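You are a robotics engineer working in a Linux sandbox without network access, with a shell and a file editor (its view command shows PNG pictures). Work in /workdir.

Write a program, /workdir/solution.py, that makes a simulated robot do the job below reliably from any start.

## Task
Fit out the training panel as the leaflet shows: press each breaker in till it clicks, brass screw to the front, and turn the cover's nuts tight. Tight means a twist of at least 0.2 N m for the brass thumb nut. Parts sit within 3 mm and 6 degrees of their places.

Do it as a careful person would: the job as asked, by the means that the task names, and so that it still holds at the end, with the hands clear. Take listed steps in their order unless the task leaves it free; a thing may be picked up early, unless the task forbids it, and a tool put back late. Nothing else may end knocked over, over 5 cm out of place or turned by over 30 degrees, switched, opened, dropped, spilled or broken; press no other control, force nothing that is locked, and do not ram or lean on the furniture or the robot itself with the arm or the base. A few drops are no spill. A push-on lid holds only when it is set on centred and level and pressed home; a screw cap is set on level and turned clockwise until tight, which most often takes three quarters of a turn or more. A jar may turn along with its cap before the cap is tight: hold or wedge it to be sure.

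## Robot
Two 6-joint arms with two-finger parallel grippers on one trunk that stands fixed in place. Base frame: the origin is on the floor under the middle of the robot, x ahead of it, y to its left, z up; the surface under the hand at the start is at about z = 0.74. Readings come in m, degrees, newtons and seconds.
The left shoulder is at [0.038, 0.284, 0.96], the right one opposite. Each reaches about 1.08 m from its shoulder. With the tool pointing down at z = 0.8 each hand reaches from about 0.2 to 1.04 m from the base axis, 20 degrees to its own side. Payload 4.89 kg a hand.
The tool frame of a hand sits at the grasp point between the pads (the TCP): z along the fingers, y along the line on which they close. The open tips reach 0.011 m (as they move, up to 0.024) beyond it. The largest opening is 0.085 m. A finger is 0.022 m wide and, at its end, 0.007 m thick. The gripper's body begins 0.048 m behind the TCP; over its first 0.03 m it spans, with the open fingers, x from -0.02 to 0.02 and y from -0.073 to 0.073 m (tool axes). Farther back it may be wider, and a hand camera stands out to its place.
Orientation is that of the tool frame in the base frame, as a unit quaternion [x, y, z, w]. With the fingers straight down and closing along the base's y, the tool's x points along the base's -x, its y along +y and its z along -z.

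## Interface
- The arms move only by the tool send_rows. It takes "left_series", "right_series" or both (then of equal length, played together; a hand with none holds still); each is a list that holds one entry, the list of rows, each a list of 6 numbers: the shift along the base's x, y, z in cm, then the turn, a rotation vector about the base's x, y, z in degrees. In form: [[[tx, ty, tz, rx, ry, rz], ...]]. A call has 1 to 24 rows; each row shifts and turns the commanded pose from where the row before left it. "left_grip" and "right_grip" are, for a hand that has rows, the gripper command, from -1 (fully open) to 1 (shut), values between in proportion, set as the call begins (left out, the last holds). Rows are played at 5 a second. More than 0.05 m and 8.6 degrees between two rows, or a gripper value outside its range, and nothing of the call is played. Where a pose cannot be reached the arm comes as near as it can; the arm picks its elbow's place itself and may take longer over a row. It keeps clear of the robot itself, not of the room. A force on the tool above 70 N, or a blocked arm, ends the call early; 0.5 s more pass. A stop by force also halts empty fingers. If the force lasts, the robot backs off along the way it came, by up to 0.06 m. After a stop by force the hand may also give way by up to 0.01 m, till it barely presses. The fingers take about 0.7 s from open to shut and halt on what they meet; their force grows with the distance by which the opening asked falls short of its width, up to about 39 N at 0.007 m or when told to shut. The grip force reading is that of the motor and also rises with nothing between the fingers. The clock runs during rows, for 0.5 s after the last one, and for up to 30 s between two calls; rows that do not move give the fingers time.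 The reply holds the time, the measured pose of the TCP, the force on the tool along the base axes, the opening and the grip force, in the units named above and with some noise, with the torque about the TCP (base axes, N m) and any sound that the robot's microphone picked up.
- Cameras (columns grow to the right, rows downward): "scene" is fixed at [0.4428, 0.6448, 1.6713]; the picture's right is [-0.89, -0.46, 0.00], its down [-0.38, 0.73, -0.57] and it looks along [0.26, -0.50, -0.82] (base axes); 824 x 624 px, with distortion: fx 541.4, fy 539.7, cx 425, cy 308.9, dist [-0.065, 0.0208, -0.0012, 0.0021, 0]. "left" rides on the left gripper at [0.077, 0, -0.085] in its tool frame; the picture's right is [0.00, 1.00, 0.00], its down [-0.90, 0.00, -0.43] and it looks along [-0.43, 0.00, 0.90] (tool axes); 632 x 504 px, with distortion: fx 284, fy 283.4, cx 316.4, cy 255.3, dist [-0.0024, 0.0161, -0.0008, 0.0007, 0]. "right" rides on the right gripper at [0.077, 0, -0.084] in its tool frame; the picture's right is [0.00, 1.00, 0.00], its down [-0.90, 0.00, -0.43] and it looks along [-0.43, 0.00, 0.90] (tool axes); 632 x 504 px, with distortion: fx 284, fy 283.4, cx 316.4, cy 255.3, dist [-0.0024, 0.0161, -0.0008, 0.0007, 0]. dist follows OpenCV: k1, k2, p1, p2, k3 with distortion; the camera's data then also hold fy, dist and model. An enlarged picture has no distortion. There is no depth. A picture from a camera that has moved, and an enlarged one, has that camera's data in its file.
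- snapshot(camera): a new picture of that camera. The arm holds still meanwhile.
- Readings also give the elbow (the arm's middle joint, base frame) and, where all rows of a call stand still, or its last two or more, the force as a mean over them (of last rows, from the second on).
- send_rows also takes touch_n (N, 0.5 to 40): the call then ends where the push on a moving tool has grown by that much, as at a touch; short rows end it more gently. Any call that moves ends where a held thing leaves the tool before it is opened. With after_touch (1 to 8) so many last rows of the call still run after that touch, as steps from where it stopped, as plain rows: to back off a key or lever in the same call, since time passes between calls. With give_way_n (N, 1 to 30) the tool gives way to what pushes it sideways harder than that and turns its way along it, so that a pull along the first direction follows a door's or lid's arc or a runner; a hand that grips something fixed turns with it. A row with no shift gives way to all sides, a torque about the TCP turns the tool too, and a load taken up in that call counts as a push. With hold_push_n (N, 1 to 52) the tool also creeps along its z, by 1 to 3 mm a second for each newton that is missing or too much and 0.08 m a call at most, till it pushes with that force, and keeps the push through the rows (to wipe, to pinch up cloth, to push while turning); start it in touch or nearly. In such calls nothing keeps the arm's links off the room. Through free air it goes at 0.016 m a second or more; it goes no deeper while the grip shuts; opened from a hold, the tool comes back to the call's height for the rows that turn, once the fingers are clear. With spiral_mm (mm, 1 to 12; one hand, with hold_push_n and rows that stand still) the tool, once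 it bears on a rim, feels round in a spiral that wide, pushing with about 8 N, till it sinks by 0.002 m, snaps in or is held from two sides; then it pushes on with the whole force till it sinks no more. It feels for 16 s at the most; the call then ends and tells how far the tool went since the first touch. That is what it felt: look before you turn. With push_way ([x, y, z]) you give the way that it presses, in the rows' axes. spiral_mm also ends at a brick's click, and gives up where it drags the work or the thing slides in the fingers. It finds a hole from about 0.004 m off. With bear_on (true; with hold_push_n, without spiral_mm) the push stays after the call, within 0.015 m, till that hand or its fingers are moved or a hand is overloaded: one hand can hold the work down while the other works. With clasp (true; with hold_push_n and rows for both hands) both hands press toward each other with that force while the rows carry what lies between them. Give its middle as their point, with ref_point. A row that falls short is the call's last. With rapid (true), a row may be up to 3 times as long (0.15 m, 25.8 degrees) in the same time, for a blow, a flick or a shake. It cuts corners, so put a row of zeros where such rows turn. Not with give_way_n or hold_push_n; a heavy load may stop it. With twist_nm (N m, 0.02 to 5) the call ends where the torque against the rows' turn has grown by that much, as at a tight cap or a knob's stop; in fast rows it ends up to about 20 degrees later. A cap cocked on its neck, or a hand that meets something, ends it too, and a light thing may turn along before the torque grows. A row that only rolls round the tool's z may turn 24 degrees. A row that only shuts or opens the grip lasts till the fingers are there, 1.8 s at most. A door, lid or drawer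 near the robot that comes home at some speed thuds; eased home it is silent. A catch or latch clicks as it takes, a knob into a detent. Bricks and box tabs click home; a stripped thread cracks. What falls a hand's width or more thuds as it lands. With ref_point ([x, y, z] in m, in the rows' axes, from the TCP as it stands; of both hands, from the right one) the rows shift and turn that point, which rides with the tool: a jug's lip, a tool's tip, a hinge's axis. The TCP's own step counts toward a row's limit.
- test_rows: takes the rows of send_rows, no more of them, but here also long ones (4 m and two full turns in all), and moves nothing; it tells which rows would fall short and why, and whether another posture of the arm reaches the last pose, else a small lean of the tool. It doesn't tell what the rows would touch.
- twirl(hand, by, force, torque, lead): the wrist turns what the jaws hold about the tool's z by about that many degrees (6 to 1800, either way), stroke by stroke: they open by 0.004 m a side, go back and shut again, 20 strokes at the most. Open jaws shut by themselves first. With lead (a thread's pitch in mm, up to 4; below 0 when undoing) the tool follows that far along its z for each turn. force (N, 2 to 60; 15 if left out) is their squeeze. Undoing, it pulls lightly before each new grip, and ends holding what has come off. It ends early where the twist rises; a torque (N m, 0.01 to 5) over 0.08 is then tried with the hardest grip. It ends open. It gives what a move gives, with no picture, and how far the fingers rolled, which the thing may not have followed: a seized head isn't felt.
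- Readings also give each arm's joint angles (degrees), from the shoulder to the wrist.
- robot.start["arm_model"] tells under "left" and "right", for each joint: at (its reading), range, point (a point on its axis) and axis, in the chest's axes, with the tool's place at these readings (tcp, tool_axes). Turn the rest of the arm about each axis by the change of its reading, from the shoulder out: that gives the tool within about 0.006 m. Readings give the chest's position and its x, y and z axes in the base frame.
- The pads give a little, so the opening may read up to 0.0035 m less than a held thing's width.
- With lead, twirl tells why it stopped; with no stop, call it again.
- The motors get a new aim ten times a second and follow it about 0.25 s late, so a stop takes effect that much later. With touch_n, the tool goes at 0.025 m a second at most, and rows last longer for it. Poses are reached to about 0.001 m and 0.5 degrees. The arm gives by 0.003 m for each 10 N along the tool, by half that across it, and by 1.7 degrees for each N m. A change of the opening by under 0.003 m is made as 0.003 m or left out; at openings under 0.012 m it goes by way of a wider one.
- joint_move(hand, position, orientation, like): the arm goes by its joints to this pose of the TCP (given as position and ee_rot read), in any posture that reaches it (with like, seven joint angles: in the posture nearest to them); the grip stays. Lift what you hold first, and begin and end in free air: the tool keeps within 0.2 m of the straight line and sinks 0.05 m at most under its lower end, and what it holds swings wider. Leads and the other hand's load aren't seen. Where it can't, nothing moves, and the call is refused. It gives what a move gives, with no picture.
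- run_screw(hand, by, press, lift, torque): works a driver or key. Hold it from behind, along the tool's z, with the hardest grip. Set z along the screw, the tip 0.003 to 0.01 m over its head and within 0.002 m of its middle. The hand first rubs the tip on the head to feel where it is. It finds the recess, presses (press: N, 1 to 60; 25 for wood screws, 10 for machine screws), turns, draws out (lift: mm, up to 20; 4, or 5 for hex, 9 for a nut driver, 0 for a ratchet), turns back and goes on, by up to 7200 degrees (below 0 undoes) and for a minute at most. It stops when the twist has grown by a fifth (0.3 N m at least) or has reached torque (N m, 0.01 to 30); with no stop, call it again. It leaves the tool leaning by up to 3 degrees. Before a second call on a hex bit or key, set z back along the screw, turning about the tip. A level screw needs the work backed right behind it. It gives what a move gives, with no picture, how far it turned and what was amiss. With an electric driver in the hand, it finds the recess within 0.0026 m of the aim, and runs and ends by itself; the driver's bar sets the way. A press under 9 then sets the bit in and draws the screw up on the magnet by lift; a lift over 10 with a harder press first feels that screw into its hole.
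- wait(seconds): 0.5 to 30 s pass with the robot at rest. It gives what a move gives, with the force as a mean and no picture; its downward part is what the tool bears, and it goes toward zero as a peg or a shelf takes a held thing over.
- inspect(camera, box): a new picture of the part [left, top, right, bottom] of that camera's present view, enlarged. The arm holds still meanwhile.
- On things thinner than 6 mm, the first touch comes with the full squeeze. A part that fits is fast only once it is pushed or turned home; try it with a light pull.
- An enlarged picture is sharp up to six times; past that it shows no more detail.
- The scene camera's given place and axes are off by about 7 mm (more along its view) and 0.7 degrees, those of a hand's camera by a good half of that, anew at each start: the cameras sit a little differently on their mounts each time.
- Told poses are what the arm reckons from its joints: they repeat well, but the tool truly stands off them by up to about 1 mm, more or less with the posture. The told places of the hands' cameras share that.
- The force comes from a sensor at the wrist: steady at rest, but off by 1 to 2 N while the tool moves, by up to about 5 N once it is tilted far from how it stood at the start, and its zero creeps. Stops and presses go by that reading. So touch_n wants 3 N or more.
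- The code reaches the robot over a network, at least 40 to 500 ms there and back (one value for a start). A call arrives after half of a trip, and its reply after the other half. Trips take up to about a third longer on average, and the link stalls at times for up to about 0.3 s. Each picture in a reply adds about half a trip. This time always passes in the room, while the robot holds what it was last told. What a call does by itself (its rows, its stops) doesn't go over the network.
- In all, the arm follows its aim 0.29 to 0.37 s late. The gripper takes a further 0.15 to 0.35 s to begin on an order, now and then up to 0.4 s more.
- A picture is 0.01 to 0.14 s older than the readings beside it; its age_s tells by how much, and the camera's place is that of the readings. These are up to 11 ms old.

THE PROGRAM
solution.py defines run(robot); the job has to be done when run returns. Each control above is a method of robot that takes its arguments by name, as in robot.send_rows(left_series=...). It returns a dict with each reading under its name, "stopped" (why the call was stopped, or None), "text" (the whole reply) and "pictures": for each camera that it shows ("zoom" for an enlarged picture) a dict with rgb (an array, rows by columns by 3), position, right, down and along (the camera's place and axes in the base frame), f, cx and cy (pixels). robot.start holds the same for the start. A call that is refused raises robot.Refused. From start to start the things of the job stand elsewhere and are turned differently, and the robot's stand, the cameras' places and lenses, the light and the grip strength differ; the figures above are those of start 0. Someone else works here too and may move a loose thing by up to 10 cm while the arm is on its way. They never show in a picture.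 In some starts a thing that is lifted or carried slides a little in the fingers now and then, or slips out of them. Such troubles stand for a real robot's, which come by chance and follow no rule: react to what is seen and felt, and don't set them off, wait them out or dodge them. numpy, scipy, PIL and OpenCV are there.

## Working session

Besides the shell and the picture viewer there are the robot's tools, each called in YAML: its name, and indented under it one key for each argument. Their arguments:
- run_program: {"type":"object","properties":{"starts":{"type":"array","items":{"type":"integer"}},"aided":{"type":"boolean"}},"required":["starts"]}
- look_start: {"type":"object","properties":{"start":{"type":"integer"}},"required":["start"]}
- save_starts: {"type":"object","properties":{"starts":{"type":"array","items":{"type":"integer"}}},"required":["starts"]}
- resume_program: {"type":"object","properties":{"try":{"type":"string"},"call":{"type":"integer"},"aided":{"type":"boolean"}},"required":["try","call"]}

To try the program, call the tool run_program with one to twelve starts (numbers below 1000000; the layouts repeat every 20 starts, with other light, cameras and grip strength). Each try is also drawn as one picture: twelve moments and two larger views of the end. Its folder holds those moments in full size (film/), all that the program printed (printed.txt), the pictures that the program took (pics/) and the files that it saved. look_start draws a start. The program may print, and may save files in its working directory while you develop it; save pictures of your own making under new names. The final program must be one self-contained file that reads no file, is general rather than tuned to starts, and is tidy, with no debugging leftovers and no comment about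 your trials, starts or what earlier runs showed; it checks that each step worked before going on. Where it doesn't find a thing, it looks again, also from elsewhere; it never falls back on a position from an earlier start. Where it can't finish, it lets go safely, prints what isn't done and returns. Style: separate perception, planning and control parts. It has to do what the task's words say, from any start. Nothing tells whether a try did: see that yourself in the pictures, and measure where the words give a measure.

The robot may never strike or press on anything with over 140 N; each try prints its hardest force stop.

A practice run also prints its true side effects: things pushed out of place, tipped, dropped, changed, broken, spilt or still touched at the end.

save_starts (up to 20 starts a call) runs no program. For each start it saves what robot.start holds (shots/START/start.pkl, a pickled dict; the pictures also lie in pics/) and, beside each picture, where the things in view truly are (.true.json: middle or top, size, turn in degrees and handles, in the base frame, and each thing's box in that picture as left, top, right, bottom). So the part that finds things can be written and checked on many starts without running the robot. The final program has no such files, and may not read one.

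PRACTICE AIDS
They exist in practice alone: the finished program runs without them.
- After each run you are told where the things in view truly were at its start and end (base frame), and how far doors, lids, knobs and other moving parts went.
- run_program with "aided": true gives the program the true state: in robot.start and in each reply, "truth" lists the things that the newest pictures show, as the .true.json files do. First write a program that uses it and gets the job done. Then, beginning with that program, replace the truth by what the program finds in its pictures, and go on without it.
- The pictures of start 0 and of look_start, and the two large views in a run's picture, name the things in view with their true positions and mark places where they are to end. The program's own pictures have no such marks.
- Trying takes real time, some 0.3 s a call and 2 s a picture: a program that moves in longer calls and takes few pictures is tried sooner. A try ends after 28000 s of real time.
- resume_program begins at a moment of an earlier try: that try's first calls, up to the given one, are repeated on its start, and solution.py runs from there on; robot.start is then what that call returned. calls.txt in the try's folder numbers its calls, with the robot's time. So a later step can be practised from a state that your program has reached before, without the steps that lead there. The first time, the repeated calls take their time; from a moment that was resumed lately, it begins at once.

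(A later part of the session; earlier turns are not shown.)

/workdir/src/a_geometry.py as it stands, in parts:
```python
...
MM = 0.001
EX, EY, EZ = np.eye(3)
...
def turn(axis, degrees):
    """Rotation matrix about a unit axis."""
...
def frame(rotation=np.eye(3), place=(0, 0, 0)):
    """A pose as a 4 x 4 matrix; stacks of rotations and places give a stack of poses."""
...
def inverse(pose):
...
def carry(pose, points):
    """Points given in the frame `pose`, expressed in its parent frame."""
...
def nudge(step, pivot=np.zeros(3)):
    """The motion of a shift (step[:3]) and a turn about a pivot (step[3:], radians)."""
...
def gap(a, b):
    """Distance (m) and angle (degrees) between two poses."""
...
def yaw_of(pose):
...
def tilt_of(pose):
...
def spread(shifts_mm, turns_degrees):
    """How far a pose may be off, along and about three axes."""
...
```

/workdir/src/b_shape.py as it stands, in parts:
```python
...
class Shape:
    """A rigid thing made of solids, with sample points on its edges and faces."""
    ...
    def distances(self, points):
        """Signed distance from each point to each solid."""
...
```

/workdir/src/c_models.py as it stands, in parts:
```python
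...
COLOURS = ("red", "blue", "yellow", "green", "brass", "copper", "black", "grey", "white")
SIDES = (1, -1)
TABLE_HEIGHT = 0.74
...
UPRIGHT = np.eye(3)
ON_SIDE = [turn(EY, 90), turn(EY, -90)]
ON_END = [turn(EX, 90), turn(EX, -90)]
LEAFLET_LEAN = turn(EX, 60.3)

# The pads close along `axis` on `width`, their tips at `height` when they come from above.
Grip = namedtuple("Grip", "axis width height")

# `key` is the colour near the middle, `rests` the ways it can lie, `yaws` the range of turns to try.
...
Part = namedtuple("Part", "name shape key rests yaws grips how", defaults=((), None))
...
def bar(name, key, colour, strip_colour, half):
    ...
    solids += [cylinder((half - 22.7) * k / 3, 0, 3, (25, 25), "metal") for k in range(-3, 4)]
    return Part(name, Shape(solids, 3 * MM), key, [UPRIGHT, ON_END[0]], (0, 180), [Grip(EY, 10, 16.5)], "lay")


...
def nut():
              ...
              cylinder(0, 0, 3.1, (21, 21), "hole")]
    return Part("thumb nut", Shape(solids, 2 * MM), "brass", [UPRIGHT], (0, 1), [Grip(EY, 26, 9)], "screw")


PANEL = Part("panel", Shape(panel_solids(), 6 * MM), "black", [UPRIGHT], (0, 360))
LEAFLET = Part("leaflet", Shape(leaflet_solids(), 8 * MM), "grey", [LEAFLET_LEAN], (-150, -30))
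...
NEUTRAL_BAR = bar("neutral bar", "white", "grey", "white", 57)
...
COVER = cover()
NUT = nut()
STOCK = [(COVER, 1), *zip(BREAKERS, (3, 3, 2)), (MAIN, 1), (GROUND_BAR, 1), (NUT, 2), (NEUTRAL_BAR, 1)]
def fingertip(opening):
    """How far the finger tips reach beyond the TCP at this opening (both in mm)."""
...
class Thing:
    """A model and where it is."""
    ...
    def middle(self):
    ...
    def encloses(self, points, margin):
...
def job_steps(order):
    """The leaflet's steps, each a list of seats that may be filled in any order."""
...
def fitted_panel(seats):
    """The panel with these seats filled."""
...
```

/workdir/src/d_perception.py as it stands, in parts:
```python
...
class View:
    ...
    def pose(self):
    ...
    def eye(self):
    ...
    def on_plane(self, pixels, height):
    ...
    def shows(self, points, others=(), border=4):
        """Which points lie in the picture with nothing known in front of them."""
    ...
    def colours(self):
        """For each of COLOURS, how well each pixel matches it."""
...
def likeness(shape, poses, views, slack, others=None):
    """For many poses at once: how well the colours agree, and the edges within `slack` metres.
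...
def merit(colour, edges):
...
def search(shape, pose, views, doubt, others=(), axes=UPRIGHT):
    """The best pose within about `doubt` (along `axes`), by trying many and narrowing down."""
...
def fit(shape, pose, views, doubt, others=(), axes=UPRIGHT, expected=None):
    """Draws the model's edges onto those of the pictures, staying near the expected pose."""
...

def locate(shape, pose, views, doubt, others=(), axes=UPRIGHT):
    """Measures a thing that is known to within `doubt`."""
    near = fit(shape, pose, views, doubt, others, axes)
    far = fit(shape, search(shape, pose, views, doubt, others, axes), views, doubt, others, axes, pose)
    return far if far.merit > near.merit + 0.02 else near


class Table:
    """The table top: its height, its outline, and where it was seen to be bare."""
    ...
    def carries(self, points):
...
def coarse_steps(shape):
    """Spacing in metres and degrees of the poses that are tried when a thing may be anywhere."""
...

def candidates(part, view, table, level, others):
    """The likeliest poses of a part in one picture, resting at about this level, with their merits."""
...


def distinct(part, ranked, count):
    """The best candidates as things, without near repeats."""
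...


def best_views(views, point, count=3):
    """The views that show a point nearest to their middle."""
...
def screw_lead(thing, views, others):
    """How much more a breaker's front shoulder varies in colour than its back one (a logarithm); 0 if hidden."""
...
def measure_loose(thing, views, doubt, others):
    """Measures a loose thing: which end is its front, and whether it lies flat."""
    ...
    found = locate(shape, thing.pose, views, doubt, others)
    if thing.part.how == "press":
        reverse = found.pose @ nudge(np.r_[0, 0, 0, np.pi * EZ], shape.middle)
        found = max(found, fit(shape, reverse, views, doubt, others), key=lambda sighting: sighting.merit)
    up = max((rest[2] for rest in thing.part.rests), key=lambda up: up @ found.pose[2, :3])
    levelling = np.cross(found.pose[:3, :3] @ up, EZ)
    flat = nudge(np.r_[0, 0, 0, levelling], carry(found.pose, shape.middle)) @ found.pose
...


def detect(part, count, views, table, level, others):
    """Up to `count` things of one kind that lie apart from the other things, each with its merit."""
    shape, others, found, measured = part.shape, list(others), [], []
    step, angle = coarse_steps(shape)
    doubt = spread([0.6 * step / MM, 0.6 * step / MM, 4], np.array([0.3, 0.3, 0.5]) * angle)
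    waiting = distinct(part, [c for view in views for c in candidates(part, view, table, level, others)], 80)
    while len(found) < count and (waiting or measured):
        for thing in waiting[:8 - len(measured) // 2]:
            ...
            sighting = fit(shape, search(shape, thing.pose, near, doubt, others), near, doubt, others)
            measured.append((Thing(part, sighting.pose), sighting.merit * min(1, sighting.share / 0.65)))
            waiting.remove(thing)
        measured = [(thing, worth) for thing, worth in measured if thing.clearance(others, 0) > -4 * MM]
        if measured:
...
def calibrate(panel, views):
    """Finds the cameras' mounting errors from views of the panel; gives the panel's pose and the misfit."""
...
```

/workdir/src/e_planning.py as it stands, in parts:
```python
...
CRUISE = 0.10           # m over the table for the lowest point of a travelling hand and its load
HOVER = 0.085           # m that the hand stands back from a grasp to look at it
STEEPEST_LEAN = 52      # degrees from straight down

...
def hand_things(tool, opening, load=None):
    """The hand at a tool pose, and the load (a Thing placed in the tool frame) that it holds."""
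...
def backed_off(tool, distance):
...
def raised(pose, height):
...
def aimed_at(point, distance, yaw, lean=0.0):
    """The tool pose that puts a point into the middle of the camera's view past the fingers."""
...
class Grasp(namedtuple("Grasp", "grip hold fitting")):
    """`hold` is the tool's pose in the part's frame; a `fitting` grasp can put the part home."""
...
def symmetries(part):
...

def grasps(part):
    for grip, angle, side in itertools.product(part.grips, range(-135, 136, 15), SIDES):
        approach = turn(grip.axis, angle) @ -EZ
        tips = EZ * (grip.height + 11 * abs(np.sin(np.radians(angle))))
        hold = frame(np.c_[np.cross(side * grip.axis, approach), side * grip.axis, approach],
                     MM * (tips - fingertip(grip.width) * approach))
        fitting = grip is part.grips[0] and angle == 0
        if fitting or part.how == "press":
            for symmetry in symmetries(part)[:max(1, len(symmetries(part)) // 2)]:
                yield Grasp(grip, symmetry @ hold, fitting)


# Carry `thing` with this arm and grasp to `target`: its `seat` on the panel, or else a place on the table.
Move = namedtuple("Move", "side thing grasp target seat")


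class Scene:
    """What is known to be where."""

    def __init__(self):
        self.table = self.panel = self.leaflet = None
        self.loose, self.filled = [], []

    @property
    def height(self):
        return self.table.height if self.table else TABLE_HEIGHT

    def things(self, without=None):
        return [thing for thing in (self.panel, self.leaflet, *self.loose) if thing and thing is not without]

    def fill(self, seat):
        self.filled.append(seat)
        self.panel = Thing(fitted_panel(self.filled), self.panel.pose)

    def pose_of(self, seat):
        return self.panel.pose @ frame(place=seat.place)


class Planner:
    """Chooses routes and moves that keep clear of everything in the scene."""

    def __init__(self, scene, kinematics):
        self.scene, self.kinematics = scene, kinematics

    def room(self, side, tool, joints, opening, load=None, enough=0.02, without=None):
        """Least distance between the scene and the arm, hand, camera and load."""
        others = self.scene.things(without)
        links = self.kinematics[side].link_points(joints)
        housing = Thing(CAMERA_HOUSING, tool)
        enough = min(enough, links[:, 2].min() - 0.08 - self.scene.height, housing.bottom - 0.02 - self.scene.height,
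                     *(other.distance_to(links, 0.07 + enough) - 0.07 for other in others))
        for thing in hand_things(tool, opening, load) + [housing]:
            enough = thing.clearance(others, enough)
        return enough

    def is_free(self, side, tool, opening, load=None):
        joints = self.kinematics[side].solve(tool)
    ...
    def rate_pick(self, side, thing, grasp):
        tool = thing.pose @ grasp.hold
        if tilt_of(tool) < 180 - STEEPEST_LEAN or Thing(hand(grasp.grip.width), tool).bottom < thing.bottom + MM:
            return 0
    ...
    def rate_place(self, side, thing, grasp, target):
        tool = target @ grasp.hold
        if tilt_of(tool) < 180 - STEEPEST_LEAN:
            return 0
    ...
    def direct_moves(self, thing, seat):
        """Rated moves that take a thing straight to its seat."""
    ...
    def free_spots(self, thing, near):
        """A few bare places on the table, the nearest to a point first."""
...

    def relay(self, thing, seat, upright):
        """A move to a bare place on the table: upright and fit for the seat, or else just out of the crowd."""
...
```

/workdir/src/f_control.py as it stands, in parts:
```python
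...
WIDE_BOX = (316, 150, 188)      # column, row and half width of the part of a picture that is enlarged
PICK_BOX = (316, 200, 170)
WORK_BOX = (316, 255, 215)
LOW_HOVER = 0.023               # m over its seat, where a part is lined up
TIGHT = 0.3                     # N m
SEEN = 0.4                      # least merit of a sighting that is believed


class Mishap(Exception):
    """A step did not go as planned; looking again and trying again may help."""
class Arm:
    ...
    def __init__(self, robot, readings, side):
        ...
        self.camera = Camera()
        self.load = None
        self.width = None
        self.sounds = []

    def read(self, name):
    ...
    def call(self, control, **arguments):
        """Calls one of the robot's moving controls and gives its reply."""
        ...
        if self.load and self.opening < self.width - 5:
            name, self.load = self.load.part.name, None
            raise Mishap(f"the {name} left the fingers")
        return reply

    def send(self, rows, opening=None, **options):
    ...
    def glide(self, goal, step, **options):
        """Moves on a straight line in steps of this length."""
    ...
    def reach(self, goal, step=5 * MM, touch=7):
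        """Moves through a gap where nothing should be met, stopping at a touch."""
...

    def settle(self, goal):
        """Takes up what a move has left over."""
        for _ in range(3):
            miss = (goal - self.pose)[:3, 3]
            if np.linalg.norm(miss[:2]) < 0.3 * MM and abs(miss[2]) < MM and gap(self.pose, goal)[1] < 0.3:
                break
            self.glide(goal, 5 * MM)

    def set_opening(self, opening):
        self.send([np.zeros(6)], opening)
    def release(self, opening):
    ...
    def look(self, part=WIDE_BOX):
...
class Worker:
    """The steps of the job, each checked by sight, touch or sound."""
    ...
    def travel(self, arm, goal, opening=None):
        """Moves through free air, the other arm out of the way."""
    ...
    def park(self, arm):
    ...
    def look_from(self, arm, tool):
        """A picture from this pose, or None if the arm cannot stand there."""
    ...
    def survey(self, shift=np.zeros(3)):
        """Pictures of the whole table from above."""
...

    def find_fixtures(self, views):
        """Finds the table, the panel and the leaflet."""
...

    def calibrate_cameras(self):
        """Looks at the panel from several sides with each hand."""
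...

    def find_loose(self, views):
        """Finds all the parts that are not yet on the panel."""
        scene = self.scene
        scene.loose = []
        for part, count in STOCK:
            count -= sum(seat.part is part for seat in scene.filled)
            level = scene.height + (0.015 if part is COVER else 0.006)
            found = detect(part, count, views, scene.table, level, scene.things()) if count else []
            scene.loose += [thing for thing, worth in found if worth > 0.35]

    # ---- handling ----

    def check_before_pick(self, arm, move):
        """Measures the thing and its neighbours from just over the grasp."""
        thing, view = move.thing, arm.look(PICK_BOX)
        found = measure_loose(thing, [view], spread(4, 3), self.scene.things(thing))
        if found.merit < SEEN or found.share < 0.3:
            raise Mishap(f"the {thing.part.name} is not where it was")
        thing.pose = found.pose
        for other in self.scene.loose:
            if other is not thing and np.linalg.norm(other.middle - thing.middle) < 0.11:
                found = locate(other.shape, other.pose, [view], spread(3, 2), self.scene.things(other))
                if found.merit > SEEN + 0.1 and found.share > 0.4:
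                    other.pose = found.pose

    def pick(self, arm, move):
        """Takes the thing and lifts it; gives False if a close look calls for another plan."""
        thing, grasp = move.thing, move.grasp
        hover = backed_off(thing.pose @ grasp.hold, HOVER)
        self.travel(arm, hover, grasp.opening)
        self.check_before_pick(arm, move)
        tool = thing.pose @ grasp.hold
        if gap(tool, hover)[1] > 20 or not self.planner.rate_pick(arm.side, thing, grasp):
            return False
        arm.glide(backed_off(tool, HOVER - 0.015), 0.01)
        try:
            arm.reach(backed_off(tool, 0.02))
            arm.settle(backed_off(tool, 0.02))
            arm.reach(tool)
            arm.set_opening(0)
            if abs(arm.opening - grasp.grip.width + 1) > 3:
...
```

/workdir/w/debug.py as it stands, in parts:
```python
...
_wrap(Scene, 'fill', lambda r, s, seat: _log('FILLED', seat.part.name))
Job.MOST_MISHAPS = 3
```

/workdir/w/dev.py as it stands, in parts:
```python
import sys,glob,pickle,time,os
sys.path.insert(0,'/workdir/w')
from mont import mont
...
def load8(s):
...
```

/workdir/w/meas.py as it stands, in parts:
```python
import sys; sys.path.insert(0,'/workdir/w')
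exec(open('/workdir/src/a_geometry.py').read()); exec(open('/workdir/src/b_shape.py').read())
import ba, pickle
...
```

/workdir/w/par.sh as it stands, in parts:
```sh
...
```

```bash
cd /workdir; cat > w/ed.py <<'E'
def sub(f,a,b,n=1):
    f={'a':'src/a_geometry.py','b':'src/b_shape.py','c':'src/c_models.py','d':'src/d_perception.py','e':'src/e_planning.py','f':'src/f_control.py'}.get(f,f)
    f=f if f.startswith('/') else '/workdir/'+f
    s=open(f).read(); assert s.count(a)>=1,(f,a); assert n==0 or s.count(a)==n,(f,a,s.count(a)); open(f,'w').write(s.replace(a,b))
def between(f,a,b,new):
    f={'a':'src/a_geometry.py','b':'src/b_shape.py','c':'src/c_models.py','d':'src/d_perception.py','e':'src/e_planning.py','f':'src/f_control.py'}.get(f,f)
    f=f if f.startswith('/') else '/workdir/'+f
    s=open(f).read(); assert s.count(a)==1,(f,a,s.count(a)); i=s.index(a); j=s.index(b,i+1) if b else len(s); open(f,'w').write(s[:i]+new+s[j:])
E
cp -r src w/src_v1; cd w; python3 - <<'E'
from ed import *
# ---- models
sub('c','''ON_END = [turn(EX, 90), turn(EX, -90)]
''','''ON_END = [turn(EX, 90), turn(EX, -90)]
UPSIDE_DOWN = turn(EX, 180)
''')
sub('c','''# The pads close along `axis` on `width`, their tips at `height` when they come from above.
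Grip = namedtuple("Grip", "axis width height")
''','''# The pads close along `axis` on `width` and reach down to `height`; from the side they go `sink` past the middle.
Grip = namedtuple("Grip", "axis width height sink", defaults=(0,))
''')
sub('c','''    return Part(name, Shape(solids, 3 * MM), key, [UPRIGHT, ON_END[0]], (0, 180), [Grip(EY, 10, 16.5)], "lay")''',
'''    grips = [Grip(EY, 10, 16.5), Grip(EX, 2 * (half - 17), 16, 1.5)]
    return Part(name, Shape(solids, 3 * MM), key, [UPRIGHT] + ON_END, (0, 180), grips, "lay")''')
sub('c','''    return Part("thumb nut", Shape(solids, 2 * MM), "brass", [UPRIGHT], (0, 1), [Grip(EY, 26, 9)], "screw")''',
'''    rests = [UPRIGHT, UPSIDE_DOWN] + [turn(EZ, yaw) @ ON_SIDE[0] for yaw in range(0, 360, 20)]
    return Part("thumb nut", Shape(solids, 2 * MM), "brass", rests, (0, 1), [Grip(EY, 26, 9), Grip(EY, 26, 5)], "screw")''')
# ---- perception
sub('d','''def locate(shape, pose, views, doubt, others=(), axes=UPRIGHT):
    """Measures a thing that is known to within `doubt`."""''','''def locate(shape, pose, views, doubt, others=(), axes=UPRIGHT, margin=0.02):
    """Measures a thing that is known to within `doubt`; a pose farther off has to be better by `margin`."""''')
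sub('d','near.merit + 0.02 else','near.merit + margin else')
between('d','def candidates(','def distinct(','''# Where to look for a thing: resting at about `level`, its middle at points that `allows` accepts.
Region = namedtuple("Region", "level allows")


def candidates(part, view, region, others):
    """The likeliest poses of a part in one picture, with their merits."""
    shape, found = part.shape, []
    step, angle = coarse_steps(shape)
    pixel = (view.eye[2] - region.level) / view.focal
    stride = max(1, round(step / pixel))
    key = cv2.blur(view.colours[COLOURS.index(part.key)], (2 * stride + 1,) * 2)
    busy = cv2.blur(np.linalg.norm(view.edges, axis=2), (int(0.08 / pixel),) * 2)
    pixels = np.argwhere(((key > 0.3) & (busy > 0.012))[::stride, ::stride])[:, ::-1] * stride
    for rest in part.rests:
        seeds = view.on_plane(pixels, region.level + np.ptp(shape.corners @ rest[2]) / 2)
        seeds = seeds[region.allows(seeds)]
        seeds = seeds[view.shows(seeds, others)]
        rotations = np.array([turn(EZ, yaw) @ rest for yaw in np.arange(*part.yaws, angle)])
        for batch in np.array_split(seeds, 1 + len(seeds) * len(rotations) // 4000):
            if len(batch):
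                poses = frame(rotations, batch[:, None] - rotations @ shape.middle).reshape(-1, 4, 4)
                score = merit(*likeness(shape, poses, [view], 0.6 * step))
                found += [(score[k], poses[k]) for k in np.argsort(-score)[:100]]
    return found


''')
sub('d','''    if thing.part.how == "press":
        reverse = found.pose @ nudge(np.r_[0, 0, 0, np.pi * EZ], shape.middle)
        found = max(found, fit(shape, reverse, views, doubt, others), key=lambda sighting: sighting.merit)
''','''    if thing.part.how == "press":
        reverse = fit(shape, found.pose @ frame(turn(EZ, 180)), views, doubt, others)
        lead = screw_lead(Thing(thing.part, found.pose), views, others)
        found = reverse if reverse.merit - found.merit > 0.3 * lead else found
''')
between('d','def detect(','    shape, others, found','''def detect(part, count, views, regions, others, doubted=()):
    """Up to `count` things of one kind that lie apart from the other things, each with its merit.

    Places where a close look has found nothing (`doubted`) count for less.
    """
''')
sub('d','''    waiting = distinct(part, [c for view in views for c in candidates(part, view, table, level, others)], 80)
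''','''    ranked = [pair for view in views for region in regions for pair in candidates(part, view, region, others)]
    waiting = distinct(part, ranked, 80)
''')
sub('d','''            measured.append((Thing(part, sighting.pose), sighting.merit * min(1, sighting.share / 0.65)))
            waiting.remove(thing)
''','''            thing.pose = sighting.pose
            doubts = sum(other.part is part and other.encloses(thing.middle, 0) for other in doubted)
            measured.append((thing, sighting.merit * min(1, sighting.share / 0.65) - 0.15 * doubts))
            waiting.remove(thing)
''')
# ---- planning
sub('e','STEEPEST_LEAN = 52 ','STEEPEST_LEAN = 63 ')
between('e','def grasps(','# Carry `thing`','''def grasps(part):
    for grip, angle, side in itertools.product(part.grips, range(-135, 136, 15), SIDES):
        approach = turn(grip.axis, angle) @ -EZ
        tips = EZ * (grip.height + 11 * abs(np.sin(np.radians(angle)))) + grip.sink * approach * (1, 1, 0)
        hold = frame(np.c_[np.cross(side * grip.axis, approach), side * grip.axis, approach],
                     MM * (tips - fingertip(grip.width) * approach))
        fitting = grip is part.grips[0] and angle == 0
        if fitting or part.how == "press" or grip is not part.grips[0]:
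            for symmetry in symmetries(part)[:max(1, len(symmetries(part)) // 2)]:
                yield Grasp(grip, symmetry @ hold, fitting)


def lean_of(tool):
    return 180 - tilt_of(tool)


''')
between('e','class Scene:','class Planner','''class Scene:
    """What is known to be where."""

    def __init__(self):
        self.table = self.panel = self.leaflet = None
        self.loose, self.filled = [], []
        self.doubted = []       # sightings that a close look did not bear out
        self.let_go = None      # a thing as it left the fingers, until it is known to be safe

    @property
    def height(self):
        return self.table.height if self.table else TABLE_HEIGHT

    def things(self, without=None):
        return [thing for thing in (self.panel, self.leaflet, *self.loose) if thing and thing is not without]

    def fill(self, seat):
        self.filled.append(seat)
        self.panel = Thing(fitted_panel(self.filled), self.panel.pose)

    def pose_of(self, seat):
        return self.panel.pose @ frame(place=seat.place)

    def is_at_seat(self, thing, seat):
        """Whether a thing stands in or just on its seat, the right way round."""
        local = inverse(self.pose_of(seat)) @ thing.pose
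        aligned = min(gap(local, symmetry)[1] for symmetry in symmetries(thing.part)) < (20 if seat.part is NUT else 5)
        return aligned and np.linalg.norm(local[:2, 3]) < 3 * MM and local[2, 3] < (10 if seat.part is NUT else 4) * MM

    def open_table(self, lift):
        """The table beside the known things, as a region to search."""
        def allows(points):
            taken = np.any([thing.encloses(points, 5 * MM) for thing in self.things()], axis=0)
            return self.table.carries(points) & ~taken

        return Region(self.height + lift, allows)

    def around(self, thing, radius):
        """The places near a thing, on the table or on other things, as regions to search."""
        def allows(points):
            near = np.linalg.norm((points - thing.middle)[:, :2], axis=1) < radius
            for other in self.things(thing):
                near[near] = other.shape.distances(carry(inverse(other.pose), points[near])).min(1) > 3 * MM
            return near

        tops = [carry(other.pose, other.shape.corners)[:, 2].max() for other in self.things(thing)
                if other is not self.leaflet and other.encloses(np.r_[thing.middle[:2], other.middle[2]], 0.04)]
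        return [Region(level, allows) for level in np.arange(self.height + 5 * MM, max(tops, default=0), 0.014)
                ] or [Region(self.height + 5 * MM, allows)]


''')
sub('e','''if tilt_of(tool) < 180 - STEEPEST_LEAN or Thing''','''if lean_of(tool) > STEEPEST_LEAN or Thing''')
sub('e','''if tilt_of(tool) < 180 - STEEPEST_LEAN:''','''if lean_of(tool) > STEEPEST_LEAN:''')
between('e','    def relay(',None,'''    def picks(self, thing, rest):
        """The arms and grasps that can take a thing and set it down resting like this, the best first."""
        rated = []
        for side, grasp in itertools.product(self.kinematics, grasps(thing.part)):
            lean = max(lean_of(thing.pose @ grasp.hold), lean_of(frame(rest) @ grasp.hold))
            rating = lean <= STEEPEST_LEAN and self.rate_pick(side, thing, grasp)
            if rating:
                rated.append((rating - grasp.grip.width / 20 - lean / 10, side, grasp))
        return [pick[1:] for pick in sorted(rated, key=lambda pick: -pick[0])]

    def relay(self, thing, seat, rest):
        """A move to a bare place on the table, from where the thing can go to its seat or at least be stood up."""
        spots = list(self.free_spots(thing, (thing.middle + self.scene.pose_of(seat)[:3, 3]) / 2))
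        lift = np.ptp(thing.shape.corners @ rest[2]) / 2
        for (side, grasp), spot in itertools.product(self.picks(thing, rest)[:8], spots):
            rotations = [turn(EZ, yaw) @ rest for yaw in range(0, 360, 30)]
            targets = [frame(rotation, spot + lift * EZ - rotation @ thing.shape.middle) for rotation in rotations]
            rated = [(self.rate_place(side, thing, grasp, target), target) for target in targets]
            for placing, target in sorted(rated, key=lambda pair: -pair[0])[:3]:
                moved = Thing(thing.part, target)
                if placing and any(self.direct_moves(moved, seat) if rest is UPRIGHT else self.picks(moved, UPRIGHT)):
                    return Move(side, thing, grasp, target, None)
        return None

    def next_move(self, seats):
        """The best move toward filling one of these seats, or None."""
        pairs = [(thing, seat) for seat in seats for thing in self.scene.loose if thing.part is seat.part]
        pairs = [pair for pair in pairs if self.scene.is_at_seat(*pair)] or pairs
        for seat in seats:
            rated = [move for thing, goal in pairs if goal is seat for move in self.direct_moves(thing, seat)]
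            if rated:
                return max(rated, key=lambda move: move[0])[1]
        relays = (self.relay(thing, seat, rest) for rest in (UPRIGHT, *ON_SIDE, *ON_END) for thing, seat in pairs
                  if any(np.allclose(rest, possible) for possible in thing.part.rests))
        return next(filter(None, relays), None)


''')
# ---- control
sub('f','''SEEN = 0.4                      # least merit of a sighting that is believed
''','''SEEN = 0.35                     # least merit of a sighting that is believed from afar or half hidden
CLEARLY_SEEN = 0.5              # and from nearby
''')
sub('f','''        self.width = None
''','''        self.width = None
        self.let_go = None
''')
sub('f','''            name, self.load = self.load.part.name, None
            raise Mishap(f"the {name} left the fingers")
        return reply
''','''            self.unload()
            raise Mishap(f"the {self.let_go.part.name} left the fingers")
        return reply

    def unload(self):
        """Notes where the load is as it leaves the fingers."""
        if self.load:
            self.load, self.let_go = None, Thing(self.load.part, self.pose @ self.load.pose)
''')
between('f','    def settle(','    def set_opening','''    def settle(self, goal):
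        """Takes up what a move has left over, unless it is within the joints' play."""
        distance, angle = gap(self.pose, goal)
        if distance > 0.7 * MM or angle > 0.4:
            self.glide(goal, 5 * MM)

''')
sub('f','''        self.load = None
        self.set_opening(opening)
''','''        self.unload()
        self.set_opening(opening)
''')
between('f','    def find_fixtures(','    def calibrate_cameras','''    def look_closely(self, point, count):
        """So many pictures of a place from nearby."""
        arm = self.arms["left" if point[1] > 0 else "right"]
        stands = ((0, 8), (80, 15), (-80, 15), (0, 35), (40, 35), (-40, 35))
        views = (self.look_from(arm, aimed_at(point, 0.28, yaw, lean)) for yaw, lean in stands)
        return list(itertools.islice(filter(None, views), count))

    def find_fixtures(self, views):
        """Finds the table, the panel and the leaflet."""
        scene = self.scene
        scene.table = scene.table or Table(views, scene.height)
        panel = scene.panel
        if panel:
            found = locate(panel.shape, panel.pose, best_views(views, panel.middle), spread([2, 2, 0.5], [0.03, 0.03, 0.5]))
        if not panel or found.merit < SEEN:
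            found = detect(fitted_panel(scene.filled), 1, views, [Region(scene.height, scene.table.carries)], [])
            if found and found[0][1] > SEEN:
                scene.panel = found[0][0]
            elif not panel:
                raise Mishap("the panel is not to be seen")
        if scene.leaflet is None:
            ahead = aimed_at(np.array([0.95, scene.panel.middle[1], scene.height + 0.13]), 0.56, 0, 48)
            views = list(filter(None, [self.look_from(self.arms["left"], ahead)])) + views
            beside = Region(scene.height + 4 * MM, lambda points: ~scene.panel.encloses(points, 5 * MM))
            found = detect(LEAFLET, 1, views, [beside], [scene.panel])
            if not found or found[0][1] < SEEN:
                raise Mishap("the leaflet is not to be seen")
            scene.leaflet = found[0][0]

''')
between('f','    def find_loose(',None,'''    def find_loose(self, views):
        """Finds all the parts that are not yet on the panel, with special care for any that were let go."""
        scene = self.scene
        strays = [arm.let_go for arm in self.arms.values() if arm.let_go]
        for stray in strays:
            views = views + self.look_closely(np.r_[stray.middle[:2], scene.height + 0.02], 2)
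        scene.loose = []
        for part, count in sorted(STOCK, key=lambda stock: any(stray.part is stock[0] for stray in strays)):
            count -= sum(seat.part is part for seat in scene.filled)
            regions = [scene.open_table(0.015 if part is COVER else 0.006)]
            regions += [region for stray in strays if stray.part is part for region in scene.around(stray, 0.1)]
            found = detect(part, count, views, regions, scene.things(), scene.doubted) if count else []
            scene.loose += [thing for thing, worth in found if worth > SEEN]

    def measure(self, thing, view):
        """Measures a loose thing and its neighbours in a picture from nearby."""
        scene, others = self.scene, self.scene.things(thing)
        found = measure_loose(thing, [view], spread(4, 3), others)
        options = [(Thing(thing.part, found.pose), found.merit * min(1, found.share / 0.3))]
        if options[0][1] < CLEARLY_SEEN + 0.15:
            options += detect(thing.part, 1, [view], scene.around(thing, 0.11), others)
        best, worth = max(options, key=lambda option: option[1])
        if worth < CLEARLY_SEEN:
            scene.doubted.append(thing)
            raise Mishap(f"the {thing.part.name} is not where it was")
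        thing.pose = best.pose
        for other in scene.loose:
            if other is not thing and np.linalg.norm(other.middle - thing.middle) < 0.11:
                found = measure_loose(other, [view], spread(3, 2), scene.things(other))
                if found.merit > CLEARLY_SEEN + 0.1 and found.share > 0.5:
                    other.pose = found.pose

    # ---- handling ----

    def take(self, arm, move):
        """Closes the fingers on the thing; gives False if a close look calls for another plan."""
        thing, grasp = move.thing, move.grasp
        hover = backed_off(thing.pose @ grasp.hold, HOVER)
        self.travel(arm, hover, grasp.opening)
        self.measure(thing, arm.look(PICK_BOX))
        tool = thing.pose @ grasp.hold
        distance, angle = gap(backed_off(tool, HOVER), hover)
        if distance > 0.025 or angle > 15 or not self.planner.rate_pick(arm.side, thing, grasp):
            return False
        arm.glide(backed_off(tool, HOVER - 0.015), 0.01)
        try:
            arm.reach(backed_off(tool, 0.02))
            arm.settle(backed_off(tool, 0.02))
            arm.reach(tool)
            arm.set_opening(0)
            if abs(arm.opening - grasp.grip.width + 0.5) > 3:
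                raise Mishap(f"the fingers did not close on the {thing.part.name}")
        except Mishap:
            arm.release(grasp.opening)
            arm.glide(backed_off(tool, HOVER), 0.01)
            raise
        arm.load, arm.width, arm.let_go = Thing(thing.part, inverse(arm.pose) @ thing.pose), arm.opening, None
        self.scene.loose.remove(thing)
        return True

    def check_load(self, arm, view):
        """Measures how the part sits in the fingers."""
        tool, load, others = arm.pose, arm.load, self.scene.things()
        doubt = spread([2.5, 0.7, 2.5], [0.7, 3, 0.7])
        found = locate(load.shape, tool @ load.pose, [view], doubt, others, tool[:3, :3], 0.07)
        if found.merit < CLEARLY_SEEN + 0.15:
            wider = locate(load.shape, tool @ load.pose, [view], doubt * (3, 1, 3, 1, 4, 1), others, tool[:3, :3])
            found = wider if wider.merit > found.merit + 0.07 else found
        if found.merit < SEEN:
            raise Mishap(f"the {load.part.name} is not seen in the fingers")
        load.pose = inverse(tool) @ found.pose

    def check_panel(self, view, doubt, others=()):
        """Measures the panel afresh, if the picture shows enough of it."""
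        panel = self.scene.panel
        found = locate(panel.shape, panel.pose, [view], spread([doubt, doubt, 0.7], [0.03, 0.03, doubt / 4]), others)
        if found.merit > SEEN:
            panel.pose = found.pose
        elif found.share > 0.25:
            raise Mishap("the panel is not where it was")

    def set_down(self, arm, target, opening):
        """Stands the load on the table and lets go."""
        self.travel(arm, raised(target @ inverse(arm.load.pose), 0.06))
        self.check_load(arm, arm.look(WORK_BOX))
        tool = target @ inverse(arm.load.pose)
        arm.glide(raised(tool, 0.04), 0.01)
        arm.reach(raised(tool, 0.012))
        arm.glide(raised(tool, -0.012), 2 * MM, touch_n=5)
        arm.release(opening)
        self.scene.loose.append(arm.let_go)
        arm.glide(backed_off(arm.pose, HOVER), 0.01)

    def seated_tool(self, arm, move):
        """The tool's pose when the load sits in its seat."""
        return self.scene.pose_of(move.seat) @ move.target @ inverse(arm.load.pose)

    def line_up(self, arm, move, doubt):
        """Measures part and panel in one picture, and gives the tool's pose at the seat."""
        view = arm.look(WORK_BOX)
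        self.check_load(arm, view)
        self.check_panel(view, doubt, hand_things(arm.pose, arm.opening, arm.load)[1:])
        return self.seated_tool(arm, move)

    def lower_into_seat(self, arm, move):
        """Brings the load down into its seat, or for a nut onto the thread."""
        high, engaged = CRUISE - move.seat.place[2], (9.5 if move.seat.part is NUT else 3) * MM
        self.travel(arm, raised(self.seated_tool(arm, move), high))
        tool = self.line_up(arm, move, 2)
        arm.settle(raised(tool, high))
        arm.reach(raised(tool, LOW_HOVER))
        for attempt in range(4):
            tool = self.line_up(arm, move, 0.7)
            arm.settle(raised(tool, LOW_HOVER))
            for touch in (6, 10):
                arm.glide(raised(tool, -6 * MM), 2 * MM, touch_n=touch)
                if (arm.pose - tool)[2, 3] < engaged:
                    return
            if attempt:
                arm.send([np.zeros(6)] * 3, hold_push_n=8, spiral_mm=3)
                if (arm.pose - tool)[2, 3] < engaged:
                    return
            arm.glide(raised(tool, LOW_HOVER), 5 * MM)
        raise Mishap(f"the {move.seat.part.name} does not go into its place")

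    def press_home(self, arm, move):
        """Presses a breaker till it clicks. One that is home already stays silent, and yields no further."""
        for force in (26, 40):
            arm.glide(raised(arm.pose, -(0.7 * force + 6) * MM), 1.6 * MM, touch_n=force)
            if any("snap" in sound or "click" in sound for sound in arm.sounds):
                return
        if (arm.pose - self.seated_tool(arm, move))[2, 3] > 1.5 * MM:
            raise Mishap("the breaker does not click")

    @staticmethod
    def screw_home(arm):
        arm.unload()
        for _ in range(7):
            stopped = arm.call("twirl", hand=arm.side, by=1800, lead=1.0, torque=TIGHT)["stopped"]
            if stopped and "torque asked" in stopped:
                return
        raise Mishap("the nut does not come tight")

    def check_seated(self, arm, move):
        """Looks at the part in its seat, and counts the seat as filled."""
        part, view = move.seat.part, arm.look(WIDE_BOX if move.seat.part is COVER else PICK_BOX)
        wanted = Thing(part, self.scene.pose_of(move.seat) @ move.target)
        self.check_panel(view, 1, [wanted])
        wanted.pose = self.scene.pose_of(move.seat) @ move.target
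        found = locate(part.shape, wanted.pose, [view], spread(1.5, 1), [self.scene.panel], margin=0.07)
        distance = np.linalg.norm(carry(found.pose, part.shape.middle) - wanted.middle)
        if found.merit < SEEN or distance > 2.8 * MM or tilt_of(found.pose) > 5:
            raise Mishap(f"the {part.name} does not sit in its place")
        self.scene.fill(move.seat)
        arm.let_go = None

    def fit_in(self, arm, move, at_seat):
        """Puts the load home on the panel, lets go and checks it."""
        arm.sounds.clear()
        try:
            if not at_seat:
                self.lower_into_seat(arm, move)
            if move.seat.part.how == "press":
                self.press_home(arm, move)
            elif move.seat.part.how == "screw":
                self.screw_home(arm)
            else:
                arm.glide(raised(arm.pose, -0.012), 1.6 * MM, touch_n=10)
            arm.release(move.grasp.opening - 3)
        finally:
            arm.glide(raised(arm.pose, HOVER), 0.01)
        self.check_seated(arm, move)

    def carry_out(self, move):
        arm, origin = self.arms[move.side], move.thing
        if not self.take(arm, move):
            return
        at_seat = move.seat and self.scene.is_at_seat(origin, move.seat)
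        try:
            if not at_seat:
                arm.glide(raised(arm.pose, max(self.scene.height + CRUISE - origin.bottom, 0.03)), 0.015)
            if move.seat:
                self.fit_in(arm, move, at_seat)
            else:
                self.set_down(arm, move.target, move.grasp.opening)
        except Mishap:
            if arm.load:
                self.set_down(arm, origin.pose, move.grasp.opening)
            raise


class Job:
    """Works through the leaflet, looking again whenever a step goes wrong."""

    MOST_MISHAPS = 14
    SURVEY_SHIFTS = MM * np.array([(0, 0, 0), (-40, 50, 0), (40, -50, 20), (0, 0, 70)])

    def __init__(self, robot):
        self.worker = Worker(robot)
        self.scene = self.worker.scene
        self.steps = None

    def open_seats(self):
        """The empty seats of each step that is not finished."""
        steps = ([seat for seat in step if all(seat is not done for done in self.scene.filled)] for step in self.steps)
        return [step for step in steps if step]

    def look_around(self, shift):
        worker = self.worker
        views = worker.survey(shift)
        worker.find_fixtures(views)
        if self.steps is None:
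            worker.calibrate_cameras()
            self.scene.table = Table(views, self.scene.panel.pose[2, 3])
            self.steps = job_steps(worker.read_leaflet())
        worker.find_loose(views)

    def next_move(self, seats):
        """Plans a move; where none is found, measures the parts from nearby and plans once more."""
        worker = self.worker
        move = worker.planner.next_move(seats)
        if move is None:
            for thing in self.scene.loose:
                if any(thing.part is seat.part for seat in seats):
                    for view in worker.look_closely(thing.middle, 1):
                        worker.measure(thing, view)
            move = worker.planner.next_move(seats)
        return move

    def work(self):
        idle = 0
        while self.open_seats():
            seats, filled = self.open_seats()[0], len(self.scene.filled)
            move = self.next_move(seats)
            if move is None or idle > 8:
                raise Mishap(f"no way is seen to bring the {seats[0].part.name}")
            self.worker.carry_out(move)
            idle = 0 if len(self.scene.filled) > filled else idle + 1

    def run(self):
        for attempt in range(self.MOST_MISHAPS):
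            try:
                self.look_around(self.SURVEY_SHIFTS[attempt % len(self.SURVEY_SHIFTS)])
                self.work()
                break
            except Mishap as mishap:
                print(f"Looking again: {mishap}.")
        for arm in self.worker.arms.values():
            self.worker.park(arm)
        missing = [seat.part.name for step in self.open_seats() for seat in step] if self.steps else ["everything"]
        print("Not done: " + ", ".join(missing) if missing else "The panel is fitted out.")


def run(robot):
    Job(robot).run()
''')
sub('e','''        self.let_go = None      # a thing as it left the fingers, until it is known to be safe
''','')
sub('w/debug.py','''def locate(shape, pose, views, doubt, others=(), axes=UPRIGHT):
    r = _locate(shape, pose, views, doubt, others, axes)''','''def locate(shape, pose, views, doubt, others=(), axes=UPRIGHT, margin=0.02):
    r = _locate(shape, pose, views, doubt, others, axes, margin)''')
sub('w/debug.py','Job.MOST_MISHAPS = 3','Job.MOST_MISHAPS = 5')
E
cat t5.py; cat t1.py
```

```text
from dev import *
PARTS={p.name:p for p in NAMES.values()}
for s in map(int,sys.argv[1:]):
    V,cams,tr,st=load8(s); K,M=pickle.load(open(f'/tmp/k{s}.pkl','rb'))
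    chest=frame_from_axes(st['chest axes'],st['chest position']); sc=Scene(); pl=Planner(sc,{k:Kinematics(st['arm_model'][k],chest) for k in ('left','right')})
    T=[Thing(PARTS[n],p) for n,p in K]; sc.panel,sc.leaflet,sc.loose=T[0],T[1],T[2:]; sc.table=Table(V['survey'],0.74)
    r,b,y=BREAKERS; out=[]; t0=time.time(); tools={k:frame(pointing_down(0),(0.42,y_,1.06)) for k,y_ in (('left',.52),('right',-.52))}
    for step in job_steps([r,b,y,b,r,r,y,b]):
        step=list(step)
        while step:
            m=pl.next_move(step)
            if m is None: out.append('NONE '+step[0].part.name); step.pop(0); continue
            tool=m.thing.pose@m.grasp.hold; load=Thing(m.thing.part,inverse(m.grasp.hold))
            r1=pl.route(m.side,tools[m.side],backed_off(tool,HOVER),m.grasp.opening,None); sc.loose.remove(m.thing)
            goal=raised(sc.pose_of(m.seat)@m.target@m.grasp.hold,CRUISE-m.seat.place[2]) if m.seat else raised(m.target@m.grasp.hold,0.06)
            r2=pl.route(m.side,raised(tool,0.84-m.thing.bottom),goal,m.grasp.grip.width,load); tools[m.side]=goal
            out.append(f"{m.side[0]}:{m.thing.part.name[:3]}"+('' if m.seat else f"(g{m.grasp.grip.width} l{180-tilt_of(tool):.0f}>{180-tilt_of(goal):.0f} t{tilt_of(m.target):.0f} {m.target[0,3]:.2f},{m.target[1,3]:.2f})")+f"[{r1 and len(r1)},{r2 and len(r2)}]")
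            if m.seat: sc.fill(m.seat); step=[q for q in step if q is not m.seat]
            else: sc.loose.append(Thing(m.thing.part,m.target))
    print(s,f'{time.time()-t0:.0f}s',*out)
from dev import *
for s in map(int,sys.argv[1:]):
    V,cams,tr,st=load8(s); known=[]; t0=time.time(); table=Table(V['survey'],0.74); out=[]
    for part,n in [(PANEL,1),(LEAFLET,1)]+STOCK:
        PER=np.ptp(part.yaws) if part is not LEAFLET else 360
        views=V['leafwide']+V['survey'] if part is LEAFLET else V['survey']
        R=detect(part,n+1,views,table,table.height+(0 if part is PANEL else 0.004 if part is LEAFLET else 0.018 if part is COVER else 0.006),known)
        T=[t for t in tr if NAMES[t['name']] is part]; txt=[]
        for r in R[:n]:
            th=Thing(part,r.pose); known.append(th); t=min(T,key=lambda t:np.linalg.norm(t['centre']-th.middle))
            e=np.linalg.norm(t['centre']-th.middle)*1000; y=(yaw_of(r.pose)-t['yaw']+PER/2)%PER-PER/2
            bad=(e>(30 if part is LEAFLET else 8 if part is PANEL else 3)) or (t['tilt']<45 and abs(y)>3) or (part is not LEAFLET and abs(tilt_of(r.pose)-t['tilt'])>5)
            txt.append(f"{r.merit*100:.0f}"+(f"[{r.support:.2f} {r.colour:.2f} e{e:.0f} y{y:.0f} t{tilt_of(r.pose):.0f}/{t['tilt']}]" if bad else ''))
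        out.append(part.name[:4]+' '+' '.join(txt)+'/'+(f'{R[n].merit*100:.0f}' if len(R)>n else '-'))
        if part is LEAFLET:
            P=known[0]; P.pose=frame(turn(EZ,yaw_of(P.pose)),P.pose[:3,3]); P.pose,rms,k=calibrate(P,V['cal'])
            t=[t for t in tr if t['name']=='training panel'][0]
            lf=locate(LEAFLET.shape,known[1].pose,V['leaf'],spread(8,2)); known[1].pose=lf.pose; o=read_order(V['leaf'][0],known[1])
            print(s,'cal',round(rms,2),k,len(V['cal']),'panel err',((P.middle-t['centre'])*1000).round(1),*[np.r_[c.mount[:3,3]*1000,np.degrees(turn_vector(c.mount[:3,:3]))].round(1) for c in cams.values()],'leaf',round(lf.merit,2),o and ''.join(p.key[0] for p in o))
            table=Table(V['survey'],P.pose[2,3])
    print('  ',f'{time.time()-t0:.0f}s',' | '.join(out))
    mont([overlay(v,known,1) for v in V['survey']]+[np.dstack([table.top*100,np.clip(table.room*3000,0,255).astype(np.uint8),table.top*0])[::-1,::-1]],3,f'o{s}.png')
    pickle.dump(([(t.part.name,t.pose) for t in known],{k:c.mount for k,c in cams.items()}),open(f'/tmp/k{s}.pkl','wb'))
```

```bash
cd /workdir/w; cat > t1.py <<'E'
from dev import *
for s in map(int,sys.argv[1:]):
    V,cams,tr,st=load8(s); t0=time.time(); sc=Scene(); sc.table=table=Table(V['survey'],0.74); out=[]
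    for part,n in [(PANEL,1),(LEAFLET,1)]+STOCK:
        PER=np.ptp(part.yaws) if part is not LEAFLET else 360
        views=V['leafwide']+V['survey'] if part is LEAFLET else V['survey']
        reg=Region(0.74,table.carries) if part is PANEL else Region(0.744,lambda p:~sc.panel.encloses(p,5*MM)) if part is LEAFLET else sc.open_table(0.015 if part is COVER else 0.006)
        R=detect(part,n+1,views,[reg],sc.things())
        T=[t for t in tr if NAMES[t['name']] is part]; txt=[]
        for th,w in R[:n]:
            if part is PANEL: sc.panel=th
            elif part is LEAFLET: sc.leaflet=th
            else: sc.loose.append(th)
            t=min(T,key=lambda t:np.linalg.norm(t['centre']-th.middle))
            e=np.linalg.norm(t['centre']-th.middle)*1000; y=(yaw_of(th.pose)-t['yaw']+PER/2)%PER-PER/2
            bad=(e>(30 if part is LEAFLET else 8 if part is PANEL else 3.5)) or (t['tilt']<45 and abs(y)>3) or (part is not LEAFLET and abs(tilt_of(th.pose)-t['tilt'])>5)
            txt.append(f"{w*100:.0f}"+(f"[e{e:.0f} y{y:.0f} t{tilt_of(th.pose):.0f}/{t['tilt']}]" if bad else ''))
        out.append(part.name[:4]+' '+' '.join(txt)+'/'+(f'{R[n][1]*100:.0f}' if len(R)>n else '-'))
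        if part is LEAFLET:
            P=sc.panel; P.pose=frame(turn(EZ,yaw_of(P.pose)),P.pose[:3,3]); P.pose,rms,k=calibrate(P,V['cal'])
            lf=locate(LEAFLET.shape,sc.leaflet.pose,V['leaf'],spread(8,2)); sc.leaflet.pose=lf.pose
            sc.table=Table(V['survey'],P.pose[2,3])
    print(s,f'{time.time()-t0:.0f}s',' | '.join(out))
    pickle.dump(([(t.part.name,t.pose) for t in sc.things()],{k:c.mount for k,c in cams.items()}),open(f'/tmp/k{s}.pkl','wb'))
E
./par.sh t1.py 0 1 4 5 6 10 13 14 15 16
```

```text
0 44s pane 61/9 | leaf 66/30 | cove 92/23 | red  72[e4 y22 t89/90] 65 58/30 | blue 64 64 53/- | yell 78 61/22 | main 70/28 | grou 57/- | thum 84 77/29 | neut 72/25
1 51s pane 56/20 | leaf 69/41 | cove 70/25 | red  66 60 60/- | blue 68 61 55/33 | yell 72 65/24 | main 53/- | grou 53/- | thum 81[e2 y0 t10/0] 74/22 | neut 66/42
4 42s pane 50/11 | leaf 70/49 | cove 92/17 | red  70 61 59/- | blue 57 50 45/- | yell 77 58/25 | main 51/11 | grou 65/- | thum 90 84/6 | neut 72/37
5 42s pane 65/23 | leaf 42/26 | cove 87/21 | red  77 75[e9 y0 t0/0] 75/- | blue 76 64 63/26 | yell 81 69/- | main 63/24 | grou 70/- | thum 80 78/15 | neut 61/26
6 43s pane 66/8 | leaf 65/34 | cove 92/26 | red  68 63 55/10 | blue 70 70 65/27 | yell 72 70/23 | main 57/26 | grou 72/- | thum 91 87/19 | neut 63/38
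10 48s pane 63[e12 y0 t0/0]/10 | leaf 46/22 | cove 88/20 | red  70 70 63/- | blue 65 63 63/- | yell 83 76/- | main 65/19 | grou 72/- | thum 91 86/33 | neut 72/40
13 45s pane 60/13 | leaf 47/25 | cove 88/19 | red  76 74[e5 y0 t0/0] 66/22 | blue 89 63 59/52 | yell 83 76[e6 y0 t0/0]/10 | main 59/16 | grou 57/- | thum 88 86/17 | neut 28[e421 y-83 t90/0]/42
14 43s pane 73/10 | leaf 69/31 | cove 97/22 | red  73 66 60/17 | blue 63 60 60/- | yell 80 76/14 | main 44/29 | grou 72/- | thum 86 81/16 | neut 65/32
15 47s pane 62/13 | leaf 51/25 | cove 92/22 | red  78 66 63/- | blue 72 60 55/- | yell 83 69/- | main 60/- | grou 79/- | thum 88 88/17 | neut 65/26
16 41s pane 58/11 | leaf 65/33 | cove 77/20 | red  70 70 70/- | blue 61 60[e4 y0 t0/0] 60/29 | yell 81[e5 y0 t0/0] 74/- | main 73/22 | grou 59/- | thum 77 78/15 | neut 36[e81 y-1 t90/0]/56
```

```bash
cd /workdir/w; cat > t9.py <<'E'
from dev import *
from t4 import crop
def case(s):
    if isinstance(s,int):
        V,cams,tr,st=load8(s); K,M=pickle.load(open(f'/tmp/k{s}.pkl','rb'))
        for k in M: cams[k].mount=M[k]
        views=V['survey']; T=[Thing(PARTS[n],p) for n,p in K]; c=[t for t in tr if t['name']=='neutral bar'][0]['centre']
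    else:
        run,n0,n1,c=s; last=loadv(run,n1); views=[loadv(run,n) for n in range(n0,n0+8)]; T=last.things
        nl=[loadv(run,n) for n in range(9,26)]
        for v in views: v.camera.mount=([w for w in nl if w.side==v.side][-1]).camera.mount; v.camera.table_colour=([w for w in nl if w.side==v.side][-1]).camera.table_colour
    sc=Scene(); sc.table=Table(views,0.74); sc.panel,sc.leaflet=T[:2]; sc.loose=[t for t in T[2:] if t.part is not NEUTRAL_BAR]
    return views,sc,np.array(c)
CASES=S8+[('010_start7',0,22,(.644,.222,.762)),('009_start4',23,31,(.517,.227,.748)),('009_start4',35,43,(.517,.227,.748))]
if __name__=='__main__':
  ims=[]
  for s in CASES:
    views,sc,c=case(s); part=NEUTRAL_BAR; t0=time.time()
    ranked=[p for v in views for p in candidates(part,v,sc.open_table(0.006),sc.things())]
    W=distinct(part,ranked,80); score={id(None):0}
    good=[(k,round(tilt_of(t.pose))) for k,t in enumerate(W) if np.linalg.norm(t.middle-c)<0.01]
    print(s,f'{time.time()-t0:.1f}s',good, round(max(r[0] for r in ranked),2))
    ims.append(crop(best_views(views,c)[0],[],c,2,150))
  mont(ims,5,'a.png')
E
python3 t9.py
```

```text
0 0.9s [(3, 0), (5, 0), (13, 90)] 0.63
1 1.3s [(2, 0), (4, 0)] 0.78
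4 0.7s [(0, 90), (2, 0)] 0.68
5 1.6s [(1, 0), (2, 0), (9, 90), (11, 90), (16, 90), (18, 90)] 0.58
6 0.9s [(1, 0), (25, 90)] 0.55
10 1.4s [(0, 0), (1, 0), (3, 90), (12, 90), (13, 90)] 0.7
13 1.5s [(25, 90), (50, 90)] 0.56
14 1.3s [(0, 0), (15, 0)] 0.55
15 1.6s [(0, 0), (1, 0), (7, 90), (8, 90), (9, 90)] 0.64
16 1.0s [(7, 90), (17, 0), (18, 0), (26, 90), (46, 90), (49, 90)] 0.69
('010_start7', 0, 22, (0.644, 0.222, 0.762)) 1.1s [(4, 0), (10, 90), (17, 90), (59, 0)] 0.69
('009_start4', 23, 31, (0.517, 0.227, 0.748)) 0.8s [(2, 90), (4, 90)] 0.69
('009_start4', 35, 43, (0.517, 0.227, 0.748)) 1.3s [(0, 90), (8, 90)] 0.73
```

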